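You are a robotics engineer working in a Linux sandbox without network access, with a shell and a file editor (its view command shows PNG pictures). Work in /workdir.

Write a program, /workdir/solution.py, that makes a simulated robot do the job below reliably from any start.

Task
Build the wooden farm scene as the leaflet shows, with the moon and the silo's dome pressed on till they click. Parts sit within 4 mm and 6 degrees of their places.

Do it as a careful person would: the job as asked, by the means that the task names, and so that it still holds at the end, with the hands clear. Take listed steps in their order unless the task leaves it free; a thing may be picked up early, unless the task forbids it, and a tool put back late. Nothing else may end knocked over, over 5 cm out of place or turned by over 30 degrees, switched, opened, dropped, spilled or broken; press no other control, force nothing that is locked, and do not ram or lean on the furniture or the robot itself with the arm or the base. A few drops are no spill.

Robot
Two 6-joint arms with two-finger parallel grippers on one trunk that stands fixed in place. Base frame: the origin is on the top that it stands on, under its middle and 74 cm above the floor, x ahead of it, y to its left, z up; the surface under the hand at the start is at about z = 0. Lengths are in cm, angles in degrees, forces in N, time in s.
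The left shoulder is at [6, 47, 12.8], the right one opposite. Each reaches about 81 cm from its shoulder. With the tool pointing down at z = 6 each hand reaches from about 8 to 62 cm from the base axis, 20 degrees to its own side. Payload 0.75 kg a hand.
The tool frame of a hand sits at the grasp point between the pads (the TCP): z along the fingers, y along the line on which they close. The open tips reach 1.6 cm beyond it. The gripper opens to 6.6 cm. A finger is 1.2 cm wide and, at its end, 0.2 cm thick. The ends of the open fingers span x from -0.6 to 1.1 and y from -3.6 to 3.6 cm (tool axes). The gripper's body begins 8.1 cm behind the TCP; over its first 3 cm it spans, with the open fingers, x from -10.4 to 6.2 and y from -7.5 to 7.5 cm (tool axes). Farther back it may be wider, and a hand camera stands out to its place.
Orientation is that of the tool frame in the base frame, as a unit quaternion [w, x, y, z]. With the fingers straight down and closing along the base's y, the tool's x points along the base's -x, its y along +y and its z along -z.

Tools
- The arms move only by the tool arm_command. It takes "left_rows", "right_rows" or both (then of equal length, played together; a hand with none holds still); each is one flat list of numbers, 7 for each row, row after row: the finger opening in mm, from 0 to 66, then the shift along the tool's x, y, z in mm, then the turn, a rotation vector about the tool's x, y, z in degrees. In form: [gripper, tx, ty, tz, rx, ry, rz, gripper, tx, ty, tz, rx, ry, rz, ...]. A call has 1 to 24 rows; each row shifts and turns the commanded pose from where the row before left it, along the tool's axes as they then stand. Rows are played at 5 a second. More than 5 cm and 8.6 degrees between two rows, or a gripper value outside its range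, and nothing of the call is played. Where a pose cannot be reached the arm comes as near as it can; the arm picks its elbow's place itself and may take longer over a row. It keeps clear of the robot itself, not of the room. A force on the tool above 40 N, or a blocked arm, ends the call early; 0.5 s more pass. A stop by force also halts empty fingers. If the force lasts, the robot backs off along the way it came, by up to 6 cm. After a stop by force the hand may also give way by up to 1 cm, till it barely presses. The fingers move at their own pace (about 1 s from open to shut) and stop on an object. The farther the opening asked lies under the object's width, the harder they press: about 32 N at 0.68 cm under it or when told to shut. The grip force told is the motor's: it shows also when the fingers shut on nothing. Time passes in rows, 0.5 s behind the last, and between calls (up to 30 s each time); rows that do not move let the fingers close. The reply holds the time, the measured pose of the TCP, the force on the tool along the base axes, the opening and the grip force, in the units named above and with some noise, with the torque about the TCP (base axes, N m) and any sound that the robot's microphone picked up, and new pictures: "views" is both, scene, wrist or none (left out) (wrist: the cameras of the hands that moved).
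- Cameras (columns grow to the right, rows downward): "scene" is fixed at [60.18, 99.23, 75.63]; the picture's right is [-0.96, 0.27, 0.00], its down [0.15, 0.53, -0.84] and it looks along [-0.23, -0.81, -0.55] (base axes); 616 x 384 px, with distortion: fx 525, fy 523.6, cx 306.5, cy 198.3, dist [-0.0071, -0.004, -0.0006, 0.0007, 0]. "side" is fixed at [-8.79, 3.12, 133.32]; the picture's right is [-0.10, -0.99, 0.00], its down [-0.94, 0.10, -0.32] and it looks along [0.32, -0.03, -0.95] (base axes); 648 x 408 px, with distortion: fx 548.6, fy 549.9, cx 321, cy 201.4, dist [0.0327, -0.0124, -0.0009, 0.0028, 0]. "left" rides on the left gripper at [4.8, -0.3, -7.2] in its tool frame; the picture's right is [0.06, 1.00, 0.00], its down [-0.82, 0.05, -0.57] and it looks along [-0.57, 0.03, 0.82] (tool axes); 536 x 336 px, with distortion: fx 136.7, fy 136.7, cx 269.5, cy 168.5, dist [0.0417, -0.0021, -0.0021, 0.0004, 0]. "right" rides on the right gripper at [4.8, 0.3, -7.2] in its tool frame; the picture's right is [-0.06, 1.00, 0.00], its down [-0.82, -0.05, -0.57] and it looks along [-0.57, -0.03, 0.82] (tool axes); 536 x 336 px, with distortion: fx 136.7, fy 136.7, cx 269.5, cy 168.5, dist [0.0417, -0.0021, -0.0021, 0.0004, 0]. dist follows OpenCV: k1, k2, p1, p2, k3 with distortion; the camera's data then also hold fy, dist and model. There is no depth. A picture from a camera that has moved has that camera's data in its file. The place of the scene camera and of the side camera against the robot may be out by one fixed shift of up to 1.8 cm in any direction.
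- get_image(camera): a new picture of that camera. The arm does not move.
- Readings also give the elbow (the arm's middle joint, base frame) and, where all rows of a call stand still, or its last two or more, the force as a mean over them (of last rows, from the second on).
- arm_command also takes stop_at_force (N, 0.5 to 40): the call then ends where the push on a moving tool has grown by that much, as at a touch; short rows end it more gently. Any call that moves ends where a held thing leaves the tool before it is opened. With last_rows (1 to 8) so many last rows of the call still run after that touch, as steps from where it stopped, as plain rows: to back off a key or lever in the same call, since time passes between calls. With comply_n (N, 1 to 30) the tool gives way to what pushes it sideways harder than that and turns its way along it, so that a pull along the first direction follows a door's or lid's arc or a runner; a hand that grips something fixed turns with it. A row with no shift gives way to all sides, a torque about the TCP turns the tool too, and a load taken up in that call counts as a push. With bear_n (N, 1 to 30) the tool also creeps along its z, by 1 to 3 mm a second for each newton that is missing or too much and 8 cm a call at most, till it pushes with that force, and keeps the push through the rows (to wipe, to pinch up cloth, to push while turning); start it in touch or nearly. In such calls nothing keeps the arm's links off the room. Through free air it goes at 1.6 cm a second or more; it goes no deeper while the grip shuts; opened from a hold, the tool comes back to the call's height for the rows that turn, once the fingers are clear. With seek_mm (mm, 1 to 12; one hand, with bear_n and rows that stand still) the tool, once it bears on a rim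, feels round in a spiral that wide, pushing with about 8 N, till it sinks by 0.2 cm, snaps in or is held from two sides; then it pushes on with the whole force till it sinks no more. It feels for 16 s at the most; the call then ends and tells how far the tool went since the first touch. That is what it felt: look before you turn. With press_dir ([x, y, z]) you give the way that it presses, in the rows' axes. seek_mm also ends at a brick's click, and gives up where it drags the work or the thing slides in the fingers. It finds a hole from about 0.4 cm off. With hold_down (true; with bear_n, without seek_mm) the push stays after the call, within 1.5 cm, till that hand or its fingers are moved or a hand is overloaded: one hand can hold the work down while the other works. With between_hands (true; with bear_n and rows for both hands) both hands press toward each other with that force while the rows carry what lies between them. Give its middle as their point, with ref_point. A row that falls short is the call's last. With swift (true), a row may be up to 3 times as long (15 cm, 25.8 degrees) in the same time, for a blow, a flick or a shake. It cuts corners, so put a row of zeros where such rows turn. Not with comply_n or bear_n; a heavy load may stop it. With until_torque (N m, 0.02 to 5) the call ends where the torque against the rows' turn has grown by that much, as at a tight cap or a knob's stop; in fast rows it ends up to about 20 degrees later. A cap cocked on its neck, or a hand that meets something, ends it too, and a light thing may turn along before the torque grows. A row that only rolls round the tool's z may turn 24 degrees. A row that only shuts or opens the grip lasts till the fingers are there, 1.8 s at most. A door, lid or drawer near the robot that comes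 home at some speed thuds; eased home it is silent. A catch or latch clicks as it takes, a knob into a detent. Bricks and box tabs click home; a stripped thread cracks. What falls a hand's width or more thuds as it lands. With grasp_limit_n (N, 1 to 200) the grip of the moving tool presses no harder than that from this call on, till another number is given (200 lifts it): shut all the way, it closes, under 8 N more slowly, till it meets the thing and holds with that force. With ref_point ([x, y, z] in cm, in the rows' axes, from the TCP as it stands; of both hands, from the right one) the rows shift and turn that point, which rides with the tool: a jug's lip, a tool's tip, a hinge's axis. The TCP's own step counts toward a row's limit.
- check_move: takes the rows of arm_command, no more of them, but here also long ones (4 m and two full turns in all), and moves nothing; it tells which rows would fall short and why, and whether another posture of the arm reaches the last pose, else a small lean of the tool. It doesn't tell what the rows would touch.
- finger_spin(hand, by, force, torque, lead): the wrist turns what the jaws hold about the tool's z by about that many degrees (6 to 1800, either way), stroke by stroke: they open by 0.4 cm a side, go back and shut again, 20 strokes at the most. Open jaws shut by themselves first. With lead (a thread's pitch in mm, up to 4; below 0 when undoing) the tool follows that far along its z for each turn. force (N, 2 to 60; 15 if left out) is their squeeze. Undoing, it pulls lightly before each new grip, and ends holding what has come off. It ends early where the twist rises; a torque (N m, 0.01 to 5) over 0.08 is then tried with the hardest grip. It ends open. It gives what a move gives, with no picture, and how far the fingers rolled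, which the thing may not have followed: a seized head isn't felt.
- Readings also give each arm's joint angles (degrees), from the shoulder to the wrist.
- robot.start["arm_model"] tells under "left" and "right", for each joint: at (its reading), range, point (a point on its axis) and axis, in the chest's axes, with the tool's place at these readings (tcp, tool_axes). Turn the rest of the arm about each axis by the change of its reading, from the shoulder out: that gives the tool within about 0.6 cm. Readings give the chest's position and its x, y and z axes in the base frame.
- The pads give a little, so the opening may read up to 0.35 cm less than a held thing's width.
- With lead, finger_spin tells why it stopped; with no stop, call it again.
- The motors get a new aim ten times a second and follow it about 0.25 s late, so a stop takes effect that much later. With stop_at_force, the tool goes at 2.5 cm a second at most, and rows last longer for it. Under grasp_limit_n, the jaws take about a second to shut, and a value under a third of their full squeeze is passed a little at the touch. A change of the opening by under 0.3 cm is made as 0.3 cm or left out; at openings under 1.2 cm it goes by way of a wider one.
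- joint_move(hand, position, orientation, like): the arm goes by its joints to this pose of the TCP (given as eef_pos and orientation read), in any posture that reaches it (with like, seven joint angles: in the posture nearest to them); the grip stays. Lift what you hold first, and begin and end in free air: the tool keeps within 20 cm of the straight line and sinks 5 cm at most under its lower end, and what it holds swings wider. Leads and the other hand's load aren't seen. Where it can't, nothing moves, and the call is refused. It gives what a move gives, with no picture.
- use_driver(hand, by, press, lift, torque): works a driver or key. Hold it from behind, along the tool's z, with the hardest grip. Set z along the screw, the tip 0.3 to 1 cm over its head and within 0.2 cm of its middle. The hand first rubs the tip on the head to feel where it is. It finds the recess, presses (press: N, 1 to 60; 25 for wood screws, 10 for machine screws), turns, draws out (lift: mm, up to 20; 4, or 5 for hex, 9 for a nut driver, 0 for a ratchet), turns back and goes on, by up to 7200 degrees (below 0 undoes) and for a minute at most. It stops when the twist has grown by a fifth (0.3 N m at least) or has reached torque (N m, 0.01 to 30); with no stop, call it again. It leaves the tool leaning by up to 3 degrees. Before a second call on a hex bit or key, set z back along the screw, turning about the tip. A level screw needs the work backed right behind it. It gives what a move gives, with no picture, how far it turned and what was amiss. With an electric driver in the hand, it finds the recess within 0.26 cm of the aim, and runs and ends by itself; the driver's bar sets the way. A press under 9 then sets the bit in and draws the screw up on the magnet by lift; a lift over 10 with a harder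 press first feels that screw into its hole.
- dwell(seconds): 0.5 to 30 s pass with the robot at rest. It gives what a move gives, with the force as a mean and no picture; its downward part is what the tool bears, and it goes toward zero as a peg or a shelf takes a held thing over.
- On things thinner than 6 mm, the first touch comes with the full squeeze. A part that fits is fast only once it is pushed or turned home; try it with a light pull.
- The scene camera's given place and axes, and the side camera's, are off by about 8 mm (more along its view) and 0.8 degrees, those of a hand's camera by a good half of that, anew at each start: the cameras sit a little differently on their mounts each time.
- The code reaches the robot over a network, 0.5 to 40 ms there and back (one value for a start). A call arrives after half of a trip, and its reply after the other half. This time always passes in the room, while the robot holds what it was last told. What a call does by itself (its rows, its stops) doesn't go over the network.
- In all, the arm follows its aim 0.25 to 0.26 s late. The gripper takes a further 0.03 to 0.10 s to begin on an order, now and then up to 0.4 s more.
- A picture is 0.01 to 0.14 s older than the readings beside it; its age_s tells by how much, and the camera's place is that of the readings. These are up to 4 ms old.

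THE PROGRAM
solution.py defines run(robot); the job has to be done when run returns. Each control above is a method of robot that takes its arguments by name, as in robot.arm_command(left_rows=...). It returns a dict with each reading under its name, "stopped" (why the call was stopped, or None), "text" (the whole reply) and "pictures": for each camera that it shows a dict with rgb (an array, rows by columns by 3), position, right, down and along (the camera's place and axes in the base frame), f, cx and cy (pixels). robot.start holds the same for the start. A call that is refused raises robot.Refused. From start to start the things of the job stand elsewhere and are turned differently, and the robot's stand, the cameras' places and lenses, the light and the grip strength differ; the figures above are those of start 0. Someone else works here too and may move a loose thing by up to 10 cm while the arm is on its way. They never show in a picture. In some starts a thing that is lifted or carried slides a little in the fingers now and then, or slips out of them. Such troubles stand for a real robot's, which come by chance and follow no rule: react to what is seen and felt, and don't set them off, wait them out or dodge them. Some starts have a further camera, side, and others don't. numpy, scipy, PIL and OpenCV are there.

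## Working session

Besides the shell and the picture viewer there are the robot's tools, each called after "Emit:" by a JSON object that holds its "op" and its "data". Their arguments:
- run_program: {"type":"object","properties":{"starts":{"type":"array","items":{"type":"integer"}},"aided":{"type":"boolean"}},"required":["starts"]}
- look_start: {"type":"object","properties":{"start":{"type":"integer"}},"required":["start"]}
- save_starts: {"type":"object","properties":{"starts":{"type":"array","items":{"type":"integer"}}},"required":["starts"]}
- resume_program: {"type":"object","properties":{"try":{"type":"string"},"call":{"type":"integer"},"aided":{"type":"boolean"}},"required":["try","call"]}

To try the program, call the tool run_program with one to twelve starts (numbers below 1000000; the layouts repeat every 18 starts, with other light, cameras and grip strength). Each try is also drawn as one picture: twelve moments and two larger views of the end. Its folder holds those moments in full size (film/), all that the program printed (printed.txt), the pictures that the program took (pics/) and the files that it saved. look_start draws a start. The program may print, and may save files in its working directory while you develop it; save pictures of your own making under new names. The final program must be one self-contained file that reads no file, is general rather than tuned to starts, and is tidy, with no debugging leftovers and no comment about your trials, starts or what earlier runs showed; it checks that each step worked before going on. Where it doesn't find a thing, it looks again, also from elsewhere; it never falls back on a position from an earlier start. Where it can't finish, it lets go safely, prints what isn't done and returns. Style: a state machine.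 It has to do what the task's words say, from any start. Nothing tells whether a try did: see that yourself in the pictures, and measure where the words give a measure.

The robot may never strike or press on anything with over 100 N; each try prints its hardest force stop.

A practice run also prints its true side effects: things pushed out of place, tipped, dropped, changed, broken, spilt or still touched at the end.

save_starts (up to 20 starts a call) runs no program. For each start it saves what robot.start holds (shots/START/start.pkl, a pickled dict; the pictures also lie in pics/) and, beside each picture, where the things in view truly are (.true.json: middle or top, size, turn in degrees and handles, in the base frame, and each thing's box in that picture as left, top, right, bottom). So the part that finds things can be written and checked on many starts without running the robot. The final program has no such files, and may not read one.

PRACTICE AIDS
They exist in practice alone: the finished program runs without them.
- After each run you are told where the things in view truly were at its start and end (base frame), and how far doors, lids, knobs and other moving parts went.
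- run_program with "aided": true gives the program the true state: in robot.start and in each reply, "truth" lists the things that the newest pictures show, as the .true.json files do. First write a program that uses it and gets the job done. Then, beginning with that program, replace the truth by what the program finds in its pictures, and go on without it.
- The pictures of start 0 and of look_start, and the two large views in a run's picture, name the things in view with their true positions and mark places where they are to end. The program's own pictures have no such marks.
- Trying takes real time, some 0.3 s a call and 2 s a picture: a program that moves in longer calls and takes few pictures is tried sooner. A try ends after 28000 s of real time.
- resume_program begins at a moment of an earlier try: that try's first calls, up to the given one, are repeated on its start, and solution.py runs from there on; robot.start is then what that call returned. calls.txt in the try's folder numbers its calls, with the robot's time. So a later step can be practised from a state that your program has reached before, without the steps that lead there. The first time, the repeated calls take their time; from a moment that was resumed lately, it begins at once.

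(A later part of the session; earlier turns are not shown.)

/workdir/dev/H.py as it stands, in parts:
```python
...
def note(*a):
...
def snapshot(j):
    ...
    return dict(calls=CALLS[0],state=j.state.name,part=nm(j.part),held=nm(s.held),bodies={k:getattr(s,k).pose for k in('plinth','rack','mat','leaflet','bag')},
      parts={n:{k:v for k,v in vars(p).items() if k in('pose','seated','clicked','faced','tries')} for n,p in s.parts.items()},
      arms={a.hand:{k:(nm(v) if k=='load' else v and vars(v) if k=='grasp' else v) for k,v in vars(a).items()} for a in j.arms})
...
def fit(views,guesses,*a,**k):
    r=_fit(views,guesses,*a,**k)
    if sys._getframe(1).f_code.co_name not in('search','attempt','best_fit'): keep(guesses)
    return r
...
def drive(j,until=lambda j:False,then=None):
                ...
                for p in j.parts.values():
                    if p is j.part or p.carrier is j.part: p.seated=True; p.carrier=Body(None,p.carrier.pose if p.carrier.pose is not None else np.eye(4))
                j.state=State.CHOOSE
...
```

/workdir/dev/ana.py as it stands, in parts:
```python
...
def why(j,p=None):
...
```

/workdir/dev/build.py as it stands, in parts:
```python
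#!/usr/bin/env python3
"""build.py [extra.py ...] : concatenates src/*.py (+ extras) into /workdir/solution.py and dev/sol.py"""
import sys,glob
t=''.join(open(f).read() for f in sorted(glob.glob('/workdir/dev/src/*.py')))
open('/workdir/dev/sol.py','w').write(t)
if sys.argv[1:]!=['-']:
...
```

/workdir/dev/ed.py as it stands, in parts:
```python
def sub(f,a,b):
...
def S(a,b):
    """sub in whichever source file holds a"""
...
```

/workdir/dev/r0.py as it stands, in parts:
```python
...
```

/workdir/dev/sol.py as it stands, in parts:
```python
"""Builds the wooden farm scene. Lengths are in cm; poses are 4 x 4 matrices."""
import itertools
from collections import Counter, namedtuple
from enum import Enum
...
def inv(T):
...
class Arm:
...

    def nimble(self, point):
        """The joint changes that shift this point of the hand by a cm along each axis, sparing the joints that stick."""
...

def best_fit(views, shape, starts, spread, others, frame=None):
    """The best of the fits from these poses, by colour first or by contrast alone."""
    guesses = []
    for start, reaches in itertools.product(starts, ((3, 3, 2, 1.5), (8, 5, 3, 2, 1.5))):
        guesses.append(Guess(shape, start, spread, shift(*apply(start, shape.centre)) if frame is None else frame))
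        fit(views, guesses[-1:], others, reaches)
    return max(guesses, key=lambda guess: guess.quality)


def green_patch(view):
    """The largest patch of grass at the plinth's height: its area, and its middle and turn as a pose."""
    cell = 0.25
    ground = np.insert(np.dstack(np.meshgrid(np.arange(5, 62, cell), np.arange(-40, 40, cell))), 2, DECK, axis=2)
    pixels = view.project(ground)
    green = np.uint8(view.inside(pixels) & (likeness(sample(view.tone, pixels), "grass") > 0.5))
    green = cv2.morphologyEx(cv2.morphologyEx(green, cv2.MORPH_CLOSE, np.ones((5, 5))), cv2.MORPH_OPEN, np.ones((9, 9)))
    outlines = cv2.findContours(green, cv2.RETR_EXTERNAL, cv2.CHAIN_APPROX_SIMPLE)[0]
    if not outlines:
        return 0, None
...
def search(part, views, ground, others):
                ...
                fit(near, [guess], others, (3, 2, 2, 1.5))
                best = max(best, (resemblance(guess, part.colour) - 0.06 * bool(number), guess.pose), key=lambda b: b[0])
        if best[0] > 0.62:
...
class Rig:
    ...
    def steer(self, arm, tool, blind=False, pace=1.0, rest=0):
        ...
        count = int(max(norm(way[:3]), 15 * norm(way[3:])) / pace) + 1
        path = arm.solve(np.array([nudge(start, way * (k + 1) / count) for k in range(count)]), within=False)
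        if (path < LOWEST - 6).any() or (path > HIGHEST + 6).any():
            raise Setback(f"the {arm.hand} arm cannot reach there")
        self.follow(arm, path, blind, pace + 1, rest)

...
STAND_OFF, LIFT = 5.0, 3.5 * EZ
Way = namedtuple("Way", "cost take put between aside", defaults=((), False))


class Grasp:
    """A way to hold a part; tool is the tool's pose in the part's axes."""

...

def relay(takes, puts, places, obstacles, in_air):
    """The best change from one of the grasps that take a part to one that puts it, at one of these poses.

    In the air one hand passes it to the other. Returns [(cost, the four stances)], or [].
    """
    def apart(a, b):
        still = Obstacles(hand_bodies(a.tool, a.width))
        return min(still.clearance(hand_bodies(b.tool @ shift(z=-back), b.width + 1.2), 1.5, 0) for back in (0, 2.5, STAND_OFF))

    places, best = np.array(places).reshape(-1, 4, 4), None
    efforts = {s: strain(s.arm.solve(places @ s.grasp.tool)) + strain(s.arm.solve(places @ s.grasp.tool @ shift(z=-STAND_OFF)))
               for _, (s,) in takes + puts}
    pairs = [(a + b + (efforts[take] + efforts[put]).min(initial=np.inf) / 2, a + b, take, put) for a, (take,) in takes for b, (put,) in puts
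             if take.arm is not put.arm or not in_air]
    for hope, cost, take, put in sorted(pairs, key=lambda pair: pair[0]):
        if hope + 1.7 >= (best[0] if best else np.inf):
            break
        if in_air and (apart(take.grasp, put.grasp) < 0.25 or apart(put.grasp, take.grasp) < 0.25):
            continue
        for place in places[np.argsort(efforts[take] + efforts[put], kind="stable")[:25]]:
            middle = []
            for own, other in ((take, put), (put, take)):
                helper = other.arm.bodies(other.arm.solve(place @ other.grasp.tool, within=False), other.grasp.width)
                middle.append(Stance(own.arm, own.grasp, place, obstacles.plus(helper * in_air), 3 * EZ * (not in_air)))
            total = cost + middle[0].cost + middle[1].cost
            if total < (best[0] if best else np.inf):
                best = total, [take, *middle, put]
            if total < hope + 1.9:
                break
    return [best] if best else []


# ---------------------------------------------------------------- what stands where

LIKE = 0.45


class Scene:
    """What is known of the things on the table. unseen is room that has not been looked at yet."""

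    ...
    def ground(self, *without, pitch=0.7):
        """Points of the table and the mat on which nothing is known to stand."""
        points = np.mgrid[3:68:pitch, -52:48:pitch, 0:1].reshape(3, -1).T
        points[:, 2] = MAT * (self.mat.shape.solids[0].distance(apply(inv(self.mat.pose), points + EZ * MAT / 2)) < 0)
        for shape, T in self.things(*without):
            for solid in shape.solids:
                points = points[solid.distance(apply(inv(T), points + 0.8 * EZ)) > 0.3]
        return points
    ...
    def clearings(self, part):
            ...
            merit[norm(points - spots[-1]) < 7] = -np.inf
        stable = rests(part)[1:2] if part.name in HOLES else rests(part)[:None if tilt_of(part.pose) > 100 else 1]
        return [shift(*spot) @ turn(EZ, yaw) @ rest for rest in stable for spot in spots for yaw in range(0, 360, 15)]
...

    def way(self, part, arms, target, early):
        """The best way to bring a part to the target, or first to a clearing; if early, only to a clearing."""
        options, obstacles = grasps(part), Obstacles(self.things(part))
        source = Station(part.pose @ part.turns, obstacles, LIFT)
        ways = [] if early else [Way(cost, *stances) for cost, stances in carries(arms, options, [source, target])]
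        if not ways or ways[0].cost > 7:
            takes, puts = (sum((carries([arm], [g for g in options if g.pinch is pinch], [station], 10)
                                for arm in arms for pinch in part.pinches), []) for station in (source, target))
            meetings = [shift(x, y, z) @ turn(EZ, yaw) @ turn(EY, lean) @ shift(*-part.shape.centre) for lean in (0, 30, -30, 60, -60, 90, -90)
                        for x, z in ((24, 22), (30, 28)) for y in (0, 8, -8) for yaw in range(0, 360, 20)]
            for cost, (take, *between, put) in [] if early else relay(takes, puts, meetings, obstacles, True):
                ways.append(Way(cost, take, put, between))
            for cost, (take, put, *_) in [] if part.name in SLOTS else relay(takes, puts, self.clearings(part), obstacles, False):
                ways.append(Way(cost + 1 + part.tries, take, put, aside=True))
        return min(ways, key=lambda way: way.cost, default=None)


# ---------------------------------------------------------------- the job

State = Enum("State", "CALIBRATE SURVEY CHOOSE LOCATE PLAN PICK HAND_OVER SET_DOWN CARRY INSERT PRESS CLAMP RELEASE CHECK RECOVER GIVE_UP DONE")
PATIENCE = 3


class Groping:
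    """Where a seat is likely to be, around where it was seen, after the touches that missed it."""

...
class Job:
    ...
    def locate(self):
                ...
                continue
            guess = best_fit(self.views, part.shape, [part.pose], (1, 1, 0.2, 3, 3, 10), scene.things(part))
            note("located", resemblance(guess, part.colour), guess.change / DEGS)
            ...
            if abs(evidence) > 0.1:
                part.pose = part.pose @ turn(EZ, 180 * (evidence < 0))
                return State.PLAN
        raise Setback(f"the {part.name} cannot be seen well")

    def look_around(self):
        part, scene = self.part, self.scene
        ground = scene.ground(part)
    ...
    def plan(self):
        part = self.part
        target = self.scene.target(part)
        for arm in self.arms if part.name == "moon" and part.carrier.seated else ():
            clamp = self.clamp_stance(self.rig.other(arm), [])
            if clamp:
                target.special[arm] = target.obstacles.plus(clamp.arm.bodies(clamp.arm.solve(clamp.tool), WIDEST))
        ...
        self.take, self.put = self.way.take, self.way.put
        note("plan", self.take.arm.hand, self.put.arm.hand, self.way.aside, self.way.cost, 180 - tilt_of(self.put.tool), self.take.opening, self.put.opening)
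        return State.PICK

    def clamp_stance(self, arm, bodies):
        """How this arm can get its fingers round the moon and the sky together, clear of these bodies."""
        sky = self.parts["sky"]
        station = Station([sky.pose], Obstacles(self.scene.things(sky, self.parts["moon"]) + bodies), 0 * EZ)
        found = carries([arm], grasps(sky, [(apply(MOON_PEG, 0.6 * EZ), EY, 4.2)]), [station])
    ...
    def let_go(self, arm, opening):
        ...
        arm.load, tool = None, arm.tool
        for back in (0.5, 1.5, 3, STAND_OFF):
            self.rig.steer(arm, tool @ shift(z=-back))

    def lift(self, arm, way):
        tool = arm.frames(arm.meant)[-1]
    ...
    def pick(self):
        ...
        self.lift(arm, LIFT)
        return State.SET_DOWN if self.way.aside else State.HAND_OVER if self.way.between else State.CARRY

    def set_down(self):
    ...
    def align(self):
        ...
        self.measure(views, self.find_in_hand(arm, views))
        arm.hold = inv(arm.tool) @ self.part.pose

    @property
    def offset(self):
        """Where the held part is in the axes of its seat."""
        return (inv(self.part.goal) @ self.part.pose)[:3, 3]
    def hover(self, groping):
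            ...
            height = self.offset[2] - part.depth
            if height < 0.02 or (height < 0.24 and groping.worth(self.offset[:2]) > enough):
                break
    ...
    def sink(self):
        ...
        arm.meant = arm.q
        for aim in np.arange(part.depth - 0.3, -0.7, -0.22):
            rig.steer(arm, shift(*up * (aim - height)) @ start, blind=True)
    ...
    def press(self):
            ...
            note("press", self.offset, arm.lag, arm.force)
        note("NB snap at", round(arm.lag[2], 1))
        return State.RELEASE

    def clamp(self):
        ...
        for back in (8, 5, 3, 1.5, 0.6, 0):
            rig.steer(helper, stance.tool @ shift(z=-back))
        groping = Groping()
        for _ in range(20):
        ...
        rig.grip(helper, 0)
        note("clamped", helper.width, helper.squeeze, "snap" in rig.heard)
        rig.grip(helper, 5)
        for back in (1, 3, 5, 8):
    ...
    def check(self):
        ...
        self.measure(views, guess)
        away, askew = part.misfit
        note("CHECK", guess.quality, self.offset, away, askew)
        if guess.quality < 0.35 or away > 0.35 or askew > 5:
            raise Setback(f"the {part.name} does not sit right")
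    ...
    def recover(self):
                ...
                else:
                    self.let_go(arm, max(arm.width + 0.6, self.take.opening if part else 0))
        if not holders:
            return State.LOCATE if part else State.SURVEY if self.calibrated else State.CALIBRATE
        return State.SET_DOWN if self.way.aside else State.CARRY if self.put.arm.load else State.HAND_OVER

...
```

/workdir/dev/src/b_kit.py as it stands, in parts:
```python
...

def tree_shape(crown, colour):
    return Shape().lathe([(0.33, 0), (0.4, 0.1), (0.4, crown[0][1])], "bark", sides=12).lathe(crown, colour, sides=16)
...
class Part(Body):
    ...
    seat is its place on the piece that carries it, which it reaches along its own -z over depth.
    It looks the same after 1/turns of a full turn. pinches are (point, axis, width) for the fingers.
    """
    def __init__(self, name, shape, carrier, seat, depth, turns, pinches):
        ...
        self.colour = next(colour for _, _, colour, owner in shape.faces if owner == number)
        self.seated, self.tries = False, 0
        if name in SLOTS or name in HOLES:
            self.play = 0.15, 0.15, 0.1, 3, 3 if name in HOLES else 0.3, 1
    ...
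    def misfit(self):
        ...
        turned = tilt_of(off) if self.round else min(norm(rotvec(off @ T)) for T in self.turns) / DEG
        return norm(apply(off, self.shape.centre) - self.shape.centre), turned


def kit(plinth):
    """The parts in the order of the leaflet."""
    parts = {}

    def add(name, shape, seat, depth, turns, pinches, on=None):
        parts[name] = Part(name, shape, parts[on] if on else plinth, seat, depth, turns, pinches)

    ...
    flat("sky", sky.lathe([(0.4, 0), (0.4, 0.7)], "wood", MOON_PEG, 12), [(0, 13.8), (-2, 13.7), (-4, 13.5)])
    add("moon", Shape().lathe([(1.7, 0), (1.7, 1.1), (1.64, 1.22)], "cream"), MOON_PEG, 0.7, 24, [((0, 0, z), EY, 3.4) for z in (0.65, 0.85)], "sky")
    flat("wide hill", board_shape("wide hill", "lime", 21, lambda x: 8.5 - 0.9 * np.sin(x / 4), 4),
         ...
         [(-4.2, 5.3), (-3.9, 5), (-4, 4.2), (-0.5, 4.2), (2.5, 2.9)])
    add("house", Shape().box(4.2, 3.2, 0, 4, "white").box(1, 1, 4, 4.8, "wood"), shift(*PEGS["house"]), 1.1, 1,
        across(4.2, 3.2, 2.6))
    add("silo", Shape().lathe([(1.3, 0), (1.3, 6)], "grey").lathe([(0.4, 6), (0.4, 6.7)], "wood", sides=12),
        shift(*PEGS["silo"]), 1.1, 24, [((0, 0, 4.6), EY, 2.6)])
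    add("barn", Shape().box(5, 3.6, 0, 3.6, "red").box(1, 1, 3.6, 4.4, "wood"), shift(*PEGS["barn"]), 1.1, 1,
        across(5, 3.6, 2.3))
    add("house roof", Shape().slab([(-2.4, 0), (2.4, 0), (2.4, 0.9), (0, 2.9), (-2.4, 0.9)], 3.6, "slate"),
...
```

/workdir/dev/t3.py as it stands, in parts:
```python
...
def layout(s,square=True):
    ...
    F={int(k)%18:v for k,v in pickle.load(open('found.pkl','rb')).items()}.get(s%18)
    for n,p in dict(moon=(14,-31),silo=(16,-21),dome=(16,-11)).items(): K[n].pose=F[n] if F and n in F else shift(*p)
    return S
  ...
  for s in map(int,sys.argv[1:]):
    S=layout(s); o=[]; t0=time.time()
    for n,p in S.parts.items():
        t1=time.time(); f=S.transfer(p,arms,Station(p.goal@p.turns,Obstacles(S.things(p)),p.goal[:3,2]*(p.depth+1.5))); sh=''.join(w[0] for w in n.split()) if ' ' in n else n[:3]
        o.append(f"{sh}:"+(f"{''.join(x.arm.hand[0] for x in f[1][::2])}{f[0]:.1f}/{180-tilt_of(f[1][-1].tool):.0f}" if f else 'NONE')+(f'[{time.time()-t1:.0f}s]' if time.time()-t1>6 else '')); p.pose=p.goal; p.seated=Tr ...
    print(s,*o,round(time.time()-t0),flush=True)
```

View /tmp/a.png

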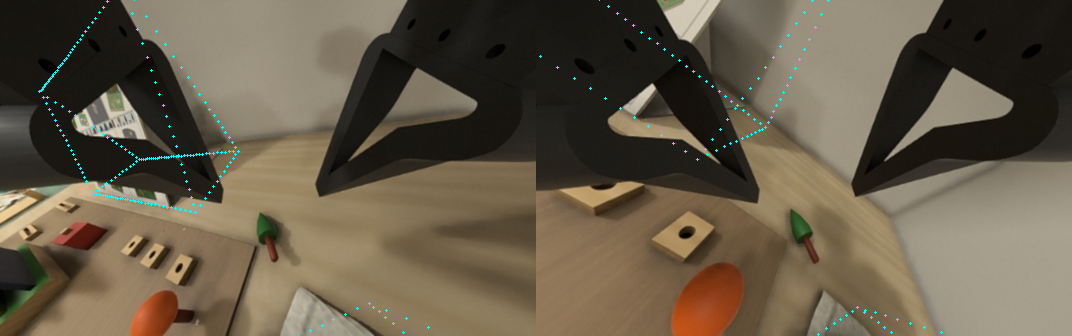

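```bash
cd /workdir/dev && python3 - <<'EOF'
from ed import *
# holes and flips
S('''def tree_shape(''','''def socket(shape, colour, square):
    """Adds the hole under a part."""
    return shape.paint(rectangle(0, 0, 1.06, 1.06) if square else circle(0, 0, 0.42, 12), turn(EX, 180), "black", colour)


def building_shape(width, depth, height, colour):
    return socket(Shape().box(width, depth, 0, height, colour).box(1, 1, height, height + 0.8, "wood"), colour, True)


def tree_shape(''')
S('''Shape().box(4.2, 3.2, 0, 4, "white").box(1, 1, 4, 4.8, "wood"), shift(*PEGS["house"]), 1.1, 1,
        across''','''building_shape(4.2, 3.2, 4, "white"), shift(*PEGS["house"]), 1.1, 1, across''')
S('''Shape().box(5, 3.6, 0, 3.6, "red").box(1, 1, 3.6, 4.4, "wood"), shift(*PEGS["barn"]), 1.1, 1,
        across''','''building_shape(5, 3.6, 3.6, "red"), shift(*PEGS["barn"]), 1.1, 1, across''')
S('''Shape().lathe([(1.3, 0), (1.3, 6)], "grey").lathe([(0.4, 6), (0.4, 6.7)], "wood", sides=12)''','''socket(Shape().lathe([(1.3, 0), (1.3, 6)], "grey").lathe([(0.4, 6), (0.4, 6.7)], "wood", sides=12), "grey", False)''')
S('''Shape().lathe([(1.7, 0), (1.7, 1.1), (1.64, 1.22)], "cream"), MOON_PEG, 0.7, 24, ''','''socket(Shape().lathe([(1.7, 0), (1.7, 1.1), (1.64, 1.22)], "cream"), "cream", False), MOON_PEG, 0.7, 24,
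        ''')
S('''        self.seated, self.tries = False, 0
''','''        flips = 4 if name == "barn" else 2 if name in (*PEGS, "moon") else 1
        self.flips = [shift(*self.bulk.centre) @ turn(EX, 360 * k / flips) @ shift(*-self.bulk.centre) for k in range(flips)]
        self.seated = self.clicked = False
''')
S('''It looks the same after 1/turns of a full turn. pinches''','''It is the same after 1/turns of a full turn, and looks much the same after each of its flips.
    pinches''')
S('''self.shape.centre) - self.shape.centre), turned
''','''self.shape.centre) - self.shape.centre), turned

    @property
    def sits_right(self):
        away, askew = self.misfit
        if self.name in ("moon", "dome"):
            return self.clicked and away < 0.8
        return away < 0.4 and (inv(self.goal) @ self.pose)[2, 3] < 0.3 and askew < 5.5
''')
S('''        for cost, (take, put, *_) in [] if part.name in SLOTS else relay(takes, puts, self.clearings(part), obstacles, False):
                ways.append(Way(cost + 1 + part.tries''','''        for cost, (take, put, *_) in [] if part.name in SLOTS else relay(takes, puts, self.clearings(part), obstacles, False):
                ways.append(Way(cost + 1''')
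D('best_fit','''
def best_fit(views, shape, starts, spread, others, frame=None):
    """The best of the fits from these poses, by colour first or by contrast alone."""
    guesses = []
    for start, reaches in itertools.product(starts, ((3, 3, 2, 1.5), (8, 5, 3, 2, 1.5))):
        guesses.append(Guess(shape, start, spread, shift(*apply(start, shape.centre)) if frame is None else frame))
        fit(views, guesses[-1:], others, reaches)
    return max(guesses, key=lambda guess: guess.quality)


def refind(part, views, others):
    """Fits a part near where it is thought to be, whichever way up it is."""
    def merit(guess):
        sunk = max(0, -0.3 - apply(guess.pose, part.shape.corners)[:, 2].min())
        return guess.expected * (guess.quality - 0.3 - sunk + 0.02 * guess.pose[2, 2])

    return max((best_fit(views, part.shape, [part.pose @ flip], (1, 1, 0.3, 5, 5, 10), others) for flip in part.flips), key=merit)
''')
S('''                best = max(best, (resemblance(guess, part.colour) - 0.06 * bool(number), guess.pose), key=lambda b: b[0])''',
'''                sunk = max(0, -0.4 - apply(guess.pose, part.shape.corners)[:, 2].min())
                best = max(best, (resemblance(guess, part.colour) - 0.06 * bool(number) - sunk, guess.pose), key=lambda b: b[0])''')
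S('''guess = best_fit(self.views, part.shape, [part.pose], (1, 1, 0.2, 3, 3, 10), scene.things(part))''','guess = refind(part, self.views, scene.things(part))')
S('''(evidence < 0))
                return State.PLAN
''','''(evidence < 0))
                if part is self.due[0] and part.misfit[0] < 2.5:
                    self.measure(self.views, Guess(part.shape, part.pose, (0.3, 0.3, 0.5, 4, 4, 4)))
                    part.seated = part.sits_right
                return State.CHOOSE if part.seated else State.PLAN
''')
S('''        away, askew = part.misfit
        note("CHECK", guess.quality, self.offset, away, askew)
        if guess.quality < 0.35 or away > 0.35 or askew > 5:''','''        note("CHECK", guess.quality, self.offset, *part.misfit)
        if guess.quality < 0.35 or not part.sits_right:''')
S('''        note("NB snap at", round(arm.lag[2], 1))
''','''        note("NB snap at", round(arm.lag[2], 1))
        part.clicked = True
''')
S('''        note("clamped", helper.width, helper.squeeze, "snap" in rig.heard)
''','''        part.clicked = "snap" in rig.heard
        note("clamped" if part.clicked else "NB no snap", helper.width, helper.squeeze)
''')
S('''            rig.steer(helper, stance.tool @ shift(z=-back))
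        groping = Groping()''','''            rig.steer(helper, stance.tool @ shift(z=-back))
        groping, rig.heard = Groping(), ""''')
# planning
D('relay','''
def relay(takes, puts, places, obstacles, in_air):
    """The best change from one of the grasps that take a part to one that puts it, at one of these poses.

    In the air one hand passes it to the other. Returns [(cost, the four stances)], or [].
    """
    def apart(a, b):
        still = Obstacles(hand_bodies(a.tool, a.width))
        return all(still.clearance(hand_bodies(b.tool @ shift(z=-back), b.width + 1.2), 0.3, 0.25) > 0.25 for back in (0, 2.5, STAND_OFF))

    def effort(stance):
        tools = places @ stance.grasp.tool
        both = sum(strain(stance.arm.solve(tools @ shift(z=-back))) for back in (0, STAND_OFF))
        return np.where(in_air | (tools[:, 2, 2] < -0.3), both / 2, np.inf)

    @functools.cache
    def there(own, k, other):
        helper = other.arm.bodies(other.arm.solve(places[k] @ other.grasp.tool, within=False), other.grasp.width) if other else []
        return Stance(own.arm, own.grasp, places[k], obstacles.plus(helper), LIFT * (not in_air))

    places, best, tried = np.array(places).reshape(-1, 4, 4), [], 0
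    efforts = {stance: effort(stance) for _, (stance,) in takes + puts}
    pairs = [(a + b + (efforts[take] + efforts[put]).min(initial=np.inf), a + b, take, put)
             for a, (take,) in takes for b, (put,) in puts if take.arm is not put.arm or not in_air]
    for hope, cost, take, put in sorted(pairs, key=lambda pair: pair[0]):
        if hope + 1.7 + tried / 100 >= (best[0][0] if best else np.inf) or tried > 3000:
            break
        if in_air and not (apart(take.grasp, put.grasp) and apart(put.grasp, take.grasp)):
            continue
        both = efforts[take] + efforts[put]
        for k in np.argsort(both, kind="stable")[:min(25, np.isfinite(both).sum())]:
            middle = there(take, k, in_air and put), there(put, k, in_air and take)
            total, tried = cost + middle[0].cost + middle[1].cost, tried + 1
            if total < (best[0][0] if best else np.inf):
                best = [(total, [take, *middle, put])]
            if total < hope + 1.9:
                break
    return best
''')
S('import itertools\n','import functools\nimport itertools\n')
D('way','''
    def way(self, part, arms, target, early):
        """The best way to bring a part, resting or held, to the target or first to a clearing; if early, only to a clearing."""
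        def each_pinch(station, most):
            return sum((carries([arm], [g for g in options if g.pinch is pinch], [station], most)
                        for arm in arms for pinch in part.pinches), [])

        options, obstacles = grasps(part), Obstacles(self.things(part))
        source = Station(part.pose @ part.turns, obstacles, LIFT)
        holds = [Hold(arm, Grasp(inv(arm.hold), arm.grasp.pinch)) for arm in arms if arm.load]
        if early:
            ways = []
        elif holds:
            ways = [Way(cost, hold, put) for hold in holds for cost, (put,) in carries([hold.arm], [hold.grasp], [target])]
        else:
            ways = [Way(cost, *stances) for cost, stances in carries(arms, options, [source, target])]
        for most, bearable in ((10, 7), (200, 11)):
            if all(way.cost > bearable for way in ways):
                takes, puts = [(0, [hold]) for hold in holds] or each_pinch(source, most), each_pinch(target, most)
                for cost, (take, *between, put) in [] if early else relay(takes, puts, MEETINGS @ shift(*-part.shape.centre), obstacles, True):
                    ways.append(Way(cost, take, put, between))
                for cost, (take, put, *_) in [] if part.name in SLOTS else relay(takes, puts, self.clearings(part), obstacles, False):
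                    ways.append(Way(cost + 1, take, put, aside=True))
        return min(ways, key=lambda way: way.cost, default=None)
''')
S('''defaults=((), False))
''','''defaults=((), False))
Hold = namedtuple("Hold", "arm grasp")
MEETINGS = np.array([shift(x, y, z) @ turn(EZ, yaw) @ turn(EY, lean) for lean in (0, 30, -30, 60, -60, 90, -90)
                     for x, z in ((24, 22), (30, 28)) for y in (0, 8, -8) for yaw in range(0, 360, 20)])
''')
S('rests(part)[:None if tilt_of(part.pose) > 100 else 1]','rests(part)[:None if tilt_of(part.pose) > 45 else 1]')
S('''        part = self.part
        target = self.scene.target(part)
''','''        part = self.part
        if part.clicked:
            raise Setback(f"the {part.name} has clicked but is not seen at its place")
        target = self.scene.target(part)
''')
S('''self.take.opening, self.put.opening)
        return State.PICK
''','''self.put.opening)
        return self.onward if self.scene.held else State.PICK

    @property
    def onward(self):
        return State.SET_DOWN if self.way.aside else State.HAND_OVER if self.way.between else State.CARRY
''')
S('''LIFT)
        return State.SET_DOWN if self.way.aside else State.HAND_OVER if self.way.between else State.CARRY''','''LIFT)
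        return self.onward''')
S('return State.SET_DOWN if self.way.aside else State.CARRY if self.put.arm.load else State.HAND_OVER','return State.PLAN')
S('max(arm.width + 0.6, self.take.opening if part else 0)','arm.width + 0.8')
S('''        for back in (0.5, 1.5, 3, STAND_OFF):
            self.rig.steer(arm, tool @ shift(z=-back))
''','''        for back in (0.5, 1.5, 3, STAND_OFF):
            if arm.reaches(tool @ shift(z=-back)):
                self.rig.steer(arm, tool @ shift(z=-back))
''')
S('''        path = arm.solve(np.array([nudge(start, way * (k + 1) / count) for k in range(count)]), within=False)
        if (path < LOWEST - 6).any() or (path > HIGHEST + 6).any():
            raise Setback(f"the {arm.hand} arm cannot reach there")
        self.follow(arm, path, blind, pace + 1, rest)''','''        poses = np.array([nudge(start, way * (k + 1) / count) for k in range(count)])
        if not arm.reaches(poses):
            raise Setback(f"the {arm.hand} arm cannot reach there")
        self.follow(arm, arm.solve(poses, within=False), blind, pace + 1, rest)''')
S('''    def nimble(''','''    def reaches(self, T):
        """Whether the tool can take these poses if the joints may go a little past the range that plans keep to."""
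        q = self.solve(T, within=False)
        return (q > LOWEST - 6).all() and (q < HIGHEST + 6).all()

    def nimble(''')
S('''        arm.hold = inv(arm.tool) @ self.part.pose
''','''        arm.hold = inv(arm.tool) @ self.part.pose
        home = arm.bodies(arm.solve(self.over(0), within=False))
        if not arm.reaches(self.over(0)) or Obstacles(self.scene.things()).clearance(home, 0.1) < -0.2:
            raise Setback(f"the {self.part.name} has shifted in the fingers")
''')
S('''            if height < 0.02 or (height''','''            if height < 0.02 or (enough < 0.8 and arm.lag @ axes[:, 2] < -0.25) or (height''')
S('''np.arange(part.depth - 0.3, -0.7, -0.22)''','''np.arange(max(part.depth - 0.3, height - 0.5), -0.7, -0.22)''')
S('''        for shape, T in self.things(*without):
            for solid in shape.solids:
                points =''','''        points[self.plinth.shape.solids[0].distance(apply(inv(self.plinth.pose), points + EZ)) < 0, 2] = DECK
        for shape, T in self.things(*without):
            for solid in shape.solids:
                points =''')
S('Points of the table and the mat on','Points of the table, the mat and the plinth on')
sub('H.py',"'faced','tries')","'faced')")
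sub('H.py',"p.seated=True; p.carrier","p.seated=True; p.pose=shift(z=-50) if p.pose is None else p.pose; p.carrier")
sub('t3.py',"f=S.transfer(p,arms,Station(p.goal@p.turns,Obstacles(S.things(p)),p.goal[:3,2]*(p.depth+1.5)))","f=S.way(p,arms,S.target(p),False)")
sub('t3.py',"""{''.join(x.arm.hand[0] for x in f[1][::2])}{f[0]:.1f}/{180-tilt_of(f[1][-1].tool):.0f}""","""{f.take.arm.hand[0]}{f.put.arm.hand[0]*bool(f.between)}{'A'*f.aside}{f.cost:.1f}/{180-tilt_of(f.put.tool):.0f}""")
sub('t3.py',"S=layout(s); o=[]; t0=time.time()\n","""S=layout(abs(s),s>=0); o=[]; t0=time.time()
    for p in S.parts.values():
        if S.shut_in(p,arms):
            f=S.way(p,arms,S.target(p),True); o.append(f'[{p.name} {f and round(f.cost,1)}]')
            if f: p.pose=f.put.place
""")
sub('t3.py',"K[n].pose=F[n] if F and n in F else shift(*p)","K[n].pose=shift(*p)")
sub('t3.py',"moon=(14,-31),silo=(16,-21),dome=(16,-11)","moon=(13,-31),silo=(12,-21),dome=(13,-12)")
EOF
python3 build.py H.py r0.py; (python3 t3.py -7 -9 -14 > /tmp/o1 & python3 t3.py -15 -17 5 10 > /tmp/o2; wait; cat /tmp/o1 /tmp/o2)
```

```text
-7 sky:l1.2/0 moo:r3.8/77 wh:NONE ph:NONE gh:NONE hou:r1.3/18 sil:r1.4/9 bar:r3.2/36 hr:r2.0/9 dom:r2.5/9 br:r2.5/9 tf:r2.8/54 lf:r1.3/9 rf:r1.4/9 at:r1.8/27 cow:l2.3/9 lf:l2.0/9 rf:l2.3/18 17
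-9 [left fir None] [autumn tree None] sky:lr4.1/36 moo:r6.4/66 wh:lr5.0/81 ph:r6.7/54 gh:NONE hou:r1.4/0 sil:l1.5/36 bar:r3.2/18 hr:r1.9/0 dom:r3.0/9 br:r2.5/18 tf:r2.2/36 lf:NONE rf:r1.3/9 at:NONE cow:l2.3/0 lf:l2.1/9 rf:l2.1/9 23
-14 sky:l1.2/9 moo:r3.6/81 wh:l3.9/63 ph:NONE gh:l5.5/54 hou:r1.3/18 sil:r1.5/18 bar:r3.2/36 hr:r2.4/27 dom:l2.7/9 br:r2.5/9 tf:NONE lf:r1.4/9 rf:r1.5/18 at:r1.9/27 cow:l2.3/18 lf:l2.5/0 rf:l3.0/36 12
-15 sky:l1.6/9 moo:r6.3/66 wh:lr5.0/63 ph:NONE gh:lr5.9/63 hou:r3.7/36 sil:r1.8/27 bar:r3.1/0 hr:r2.3/27 dom:l2.8/18 br:r2.4/9 tf:l2.2/45 lf:r1.4/0 rf:NONE at:NONE cow:l2.4/9 lf:l3.1/27 rf:l2.4/0 19
-17 sky:l1.4/0 moo:r3.6/81 wh:NONE ph:NONE gh:NONE hou:r1.4/27 sil:r1.3/9 bar:r2.5/45 hr:r2.2/18 dom:r2.5/9 br:r2.4/0 tf:NONE lf:r1.4/9 rf:r1.7/27 at:r1.9/27 cow:l4.0/36 lf:NONE rf:NONE 16
5 [barn 4.9] sky:l1.3/18 moo:r3.6/81 wh:l3.8/63 ph:lr7.3/54 gh:l4.1/63 hou:r1.3/9 sil:r1.4/9 bar:l2.4/36 hr:r1.8/0 dom:l2.5/9 br:r2.5/18 tf:r2.9/54 lf:r1.8/27 rf:r4.8/72 at:r1.9/27 cow:l2.3/9 lf:l2.1/9 rf:l2.1/9 13
10 sky:l1.3/18 moo:r3.6/81 wh:l3.8/63 ph:lr5.4/72 gh:l4.0/63 hou:r1.4/0 sil:r1.5/9 bar:l3.0/36 hr:r1.9/0 dom:l2.5/9 br:r2.7/27 tf:r2.9/27 lf:r2.0/36 rf:NONE at:r2.1/27 cow:l2.3/0 lf:l2.1/9 rf:l2.1/9 15
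```

```bash
cd /workdir/dev && python3 - <<'EOF'
from ed import *
S('''    def target(self, part):''','''    @property
    def askew(self):
        """By how many degrees the plinth has to turn to face the same way as the boards."""
        return wrap(yaw_of(self.rack.pose) - yaw_of(self.plinth.pose))

    def swing(self):
        """The poses through which the plinth best slides to face the robot, and the loose parts that are in its way."""
        def room(body, yaw, centres):
            skin = apply(body.pose, np.vstack([solid.skin for solid in body.shape.solids]))
            local = (skin[skin[:, 2] < DECK + 1, None] - centres) @ turn(EZ, yaw)[:3, :3]
            return norm(np.maximum(np.abs(local[..., :2]) - self.plinth.shape.solids[0].high[:2], 0)).min(0, initial=9)

        start = self.plinth.pose
        spots = start[:3, 3] + np.mgrid[-9:10, -9:10, 0:1].reshape(3, -1).T
        steps = norm(spots[:, None] - spots)
        steps[steps > 1.5] = np.inf
        yaws = yaw_of(start) + np.pad(np.linspace(0, self.askew, int(abs(self.askew) / 5) + 2), 5, "edge")
        cost, before = np.where(norm(spots - start[:3, 3]) < 0.5, 0, np.inf), []
        for yaw in yaws:
            before.append((cost + steps).argmin(1))
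            cost = (cost + steps).min(1)
            for name, body in (("rack", self.rack), *self.parts.items()):
                cost += (200 if name in ("rack", *RACK) else 20 if name in HOLES else 6) * np.maximum(0, 1 - room(body, yaw, spots) / 2.5) ** 2
        chain = [(cost + norm(spots - BUILDING_SITE) ** 2).argmin()]
        for links in before[:0:-1]:
            chain.insert(0, links[chain[0]])
        blocking = [part for part in self.parts.values() if min(room(part, yaw, spots[[k]]) for yaw, k in zip(yaws, chain)) < 1]
        return [shift(*spots[k]) @ turn(EZ, yaw) for yaw, k in zip(yaws, chain)], blocking

    def target(self, part):''')
S('LIKE = 0.45\n','LIKE = 0.45\nBUILDING_SITE = np.array([33, 0.5, DECK])\n')
EOF
python3 build.py -; python3 - <<'EOF'
from t3 import *
for s in (7,9,14,15,17):
    S=layout(s,False); t=time.time(); P,B=S.swing()
    print(s,S.rack.pose[:2,3],[p.name for p in B],[tuple(map(round,(*T[:2,3],yaw_of(T)))) for T in P[::5]+P[-1:]],round(time.time()-t,1),[(n,p.centre[:2].round()) for n,p in S.parts.items() if norm(p.centre-P[-1][:3,3])<19 and n not in('moon','silo','dome')])
S=layout(10); j=type('J',(),dict(scene=S,arms=[Arm(h,load_start(0)) for h in HANDS])); why(j,S.parts['right fir'])
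EOF
```

```text
7 [39.5 25. ] [] [(28, 2, 1), (28, 1, 1), (28, -1, -23), (28, -1, -47), (29, -3, -71), (29, -3, -90), (32, -1, -90)] 1.5 [('barn', array([48., -7.])), ('tall fir', array([49., -0.]))]
9 [44.5 25. ] [] [(40, -4, -175), (35, -4, -175), (33, -4, -151), (32, -2, -128), (32, -2, -104), (32, -2, -90), (33, -2, -90)] 1.4 []
14 [44.5 30. ] [] [(37, 3, -5), (33, 4, -5), (33, 4, -29), (33, 4, -52), (31, 2, -76), (32, 3, -90), (33, 2, -90)] 1.4 [('barn', array([ 41., -15.])), ('barn roof', array([ 33., -16.]))]
15 [44.5 30. ] [] [(37, 1, 100), (35, 1, 100), (34, 2, 124), (34, 2, 149), (33, 1, 173), (33, 1, -163), (33, 1, -139), (33, 1, -114), (33, 1, -90), (33, 1, -90), (33, 1, -90)] 2.3 []
17 [44.5 30. ] [] [(36, 3, 14), (35, 4, 14), (35, 4, -11), (35, 4, -36), (32, 5, -60), (32, 2, -85), (32, 2, -90), (33, 1, -90)] 1.6 [('barn roof', array([ 33., -15.]))]
right fir [ 62.7  -31.4    1.13] tilt 102 axis [-0.18  0.96 -0.2 ] take [(2.4, 'r', 25), (2.4, 'r', 16)] put [(0.7, 'r', 9), (0.8, 'r', 9)] clearings 96
 without bag [(2.4, 'r', 25), (2.4, 'r', 16)] without leaflet [(2.3, 'r', 16), (2.4, 'r', 25)] without mat [(2.4, 'r', 25), (2.4, 'r', 16)] without rack [(2.4, 'r', 25), (2.4, 'r', 16)] free [(2.3, 'r', 16), (2.4, 'r', 25)]
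```

```bash
cd /workdir/dev && ls -la . src && wc -l src/*.py
```

```text
.:
total 948
drwxr-xr-x 3 agent agent   4096 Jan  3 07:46 .
drwxr-xr-x 7 agent agent   4096 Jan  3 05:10 ..
-rw-r--r-- 1 agent agent   4711 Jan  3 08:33 H.py
-rw-r--r-- 1 agent agent  12598 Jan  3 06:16 R.py
-rw-r--r-- 1 agent agent   2920 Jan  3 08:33 ana.py
-rwxr-xr-x 1 agent agent   1126 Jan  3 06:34 b
-rw-r--r-- 1 agent agent    403 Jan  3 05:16 build.py
-rw-r--r-- 1 agent agent   2452 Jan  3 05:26 c1.py
-rw-r--r-- 1 agent agent    595 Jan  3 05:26 c2.py
-rw-r--r-- 1 agent agent   5082 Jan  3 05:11 cams3.pkl
-rw-r--r-- 1 agent agent   1563 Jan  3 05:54 cap.py
-rw-r--r-- 1 agent agent 481108 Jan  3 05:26 col.pkl
-rw-r--r-- 1 agent agent   3468 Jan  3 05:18 d1.py
-rw-r--r-- 1 agent agent    782 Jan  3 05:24 d2.py
-rw-r--r-- 1 agent agent   2788 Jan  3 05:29 data.py
-rw-r--r-- 1 agent agent   1050 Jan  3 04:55 e1.py
-rw-r--r-- 1 agent agent   2575 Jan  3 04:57 e2.py
-rw-r--r-- 1 agent agent   1432 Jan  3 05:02 e3.py
-rw-r--r-- 1 agent agent   1408 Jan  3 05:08 e4.py
-rw-r--r-- 1 agent agent    743 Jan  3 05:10 e5.py
-rw-r--r-- 1 agent agent   1340 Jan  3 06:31 ed.py
-rw-r--r-- 1 agent agent   2168 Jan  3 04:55 explib.py
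-rw-r--r-- 1 agent agent    721 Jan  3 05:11 f1.py
-rw-r--r-- 1 agent agent   2233 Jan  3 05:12 f2.py
-rw-r--r-- 1 agent agent  16328 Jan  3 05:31 found.pkl
-rw-r--r-- 1 agent agent   1433 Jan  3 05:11 g1.py
-rw-r--r-- 1 agent agent    921 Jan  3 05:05 k1.py
-rw-r--r-- 1 agent agent   2126 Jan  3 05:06 k2.py
-rw-r--r-- 1 agent agent   2808 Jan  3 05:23 k3.py
-rw-r--r-- 1 agent agent    723 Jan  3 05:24 k4.py
-rw-r--r-- 1 agent agent 124845 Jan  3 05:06 kcal.pkl
-rw-r--r-- 1 agent agent   1244 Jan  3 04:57 kin.py
-rw-r--r-- 1 agent agent   1933 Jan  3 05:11 l1.py
-rw-r--r-- 1 agent agent   2645 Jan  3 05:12 l2.py
-rw-r--r-- 1 agent agent   3226 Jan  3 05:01 m1.py
-rw-r--r-- 1 agent agent   5242 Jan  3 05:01 mfit.py
-rwxr-xr-x 1 agent agent     63 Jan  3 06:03 n
-rw-r--r-- 1 agent agent   1545 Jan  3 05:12 o1.py
-rw-r--r-- 1 agent agent    773 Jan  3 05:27 o2.py
-rw-r--r-- 1 agent agent   1784 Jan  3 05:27 o3.py
-rw-r--r-- 1 agent agent   1549 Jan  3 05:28 o4.py
-rw-r--r-- 1 agent agent   1684 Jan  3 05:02 plinth.pkl
-rw-r--r-- 1 agent agent     63 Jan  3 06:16 r0.py
-rw-r--r-- 1 agent agent   1021 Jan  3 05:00 r1.py
-rw-r--r-- 1 agent agent    521 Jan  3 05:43 res.py
-rw-r--r-- 1 agent agent   2364 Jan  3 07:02 sfit.py
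-rw-r--r-- 1 agent agent 102138 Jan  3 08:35 sol.py
drwxr-xr-x 2 agent agent   4096 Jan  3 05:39 src
-rw-r--r-- 1 agent agent   1543 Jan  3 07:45 sv.py
-rw-r--r-- 1 agent agent    514 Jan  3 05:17 t1.py
-rw-r--r-- 1 agent agent   1760 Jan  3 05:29 t2.py
-rw-r--r-- 1 agent agent   1940 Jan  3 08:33 t3.py
-rw-r--r-- 1 agent agent    560 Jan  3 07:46 tones.py
-rw-r--r-- 1 agent agent   2175 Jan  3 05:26 util.py
-rw-r--r-- 1 agent agent   1168 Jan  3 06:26 x.py
-rw-r--r-- 1 agent agent    196 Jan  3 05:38 y.py

src:
total 124
drwxr-xr-x 2 agent agent  4096 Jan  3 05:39 .
drwxr-xr-x 3 agent agent  4096 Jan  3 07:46 ..
-rw-r--r-- 1 agent agent  9384 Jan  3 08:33 a_base.py
-rw-r--r-- 1 agent agent 11139 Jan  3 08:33 b_kit.py
-rw-r--r-- 1 agent agent  9937 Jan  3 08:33 c_arm.py
-rw-r--r-- 1 agent agent 22796 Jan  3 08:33 d_see.py
-rw-r--r-- 1 agent agent  9003 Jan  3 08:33 e_rig.py
-rw-r--r-- 1 agent agent  7169 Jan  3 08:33 f_plan.py
-rw-r--r-- 1 agent agent  8369 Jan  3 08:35 g_scene.py
-rw-r--r-- 1 agent agent 24341 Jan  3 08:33 h_job.py
   223 src/a_base.py
   213 src/b_kit.py
   211 src/c_arm.py
   419 src/d_see.py
   185 src/e_rig.py
   138 src/f_plan.py
   142 src/g_scene.py
   482 src/h_job.py
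  2013 total
```

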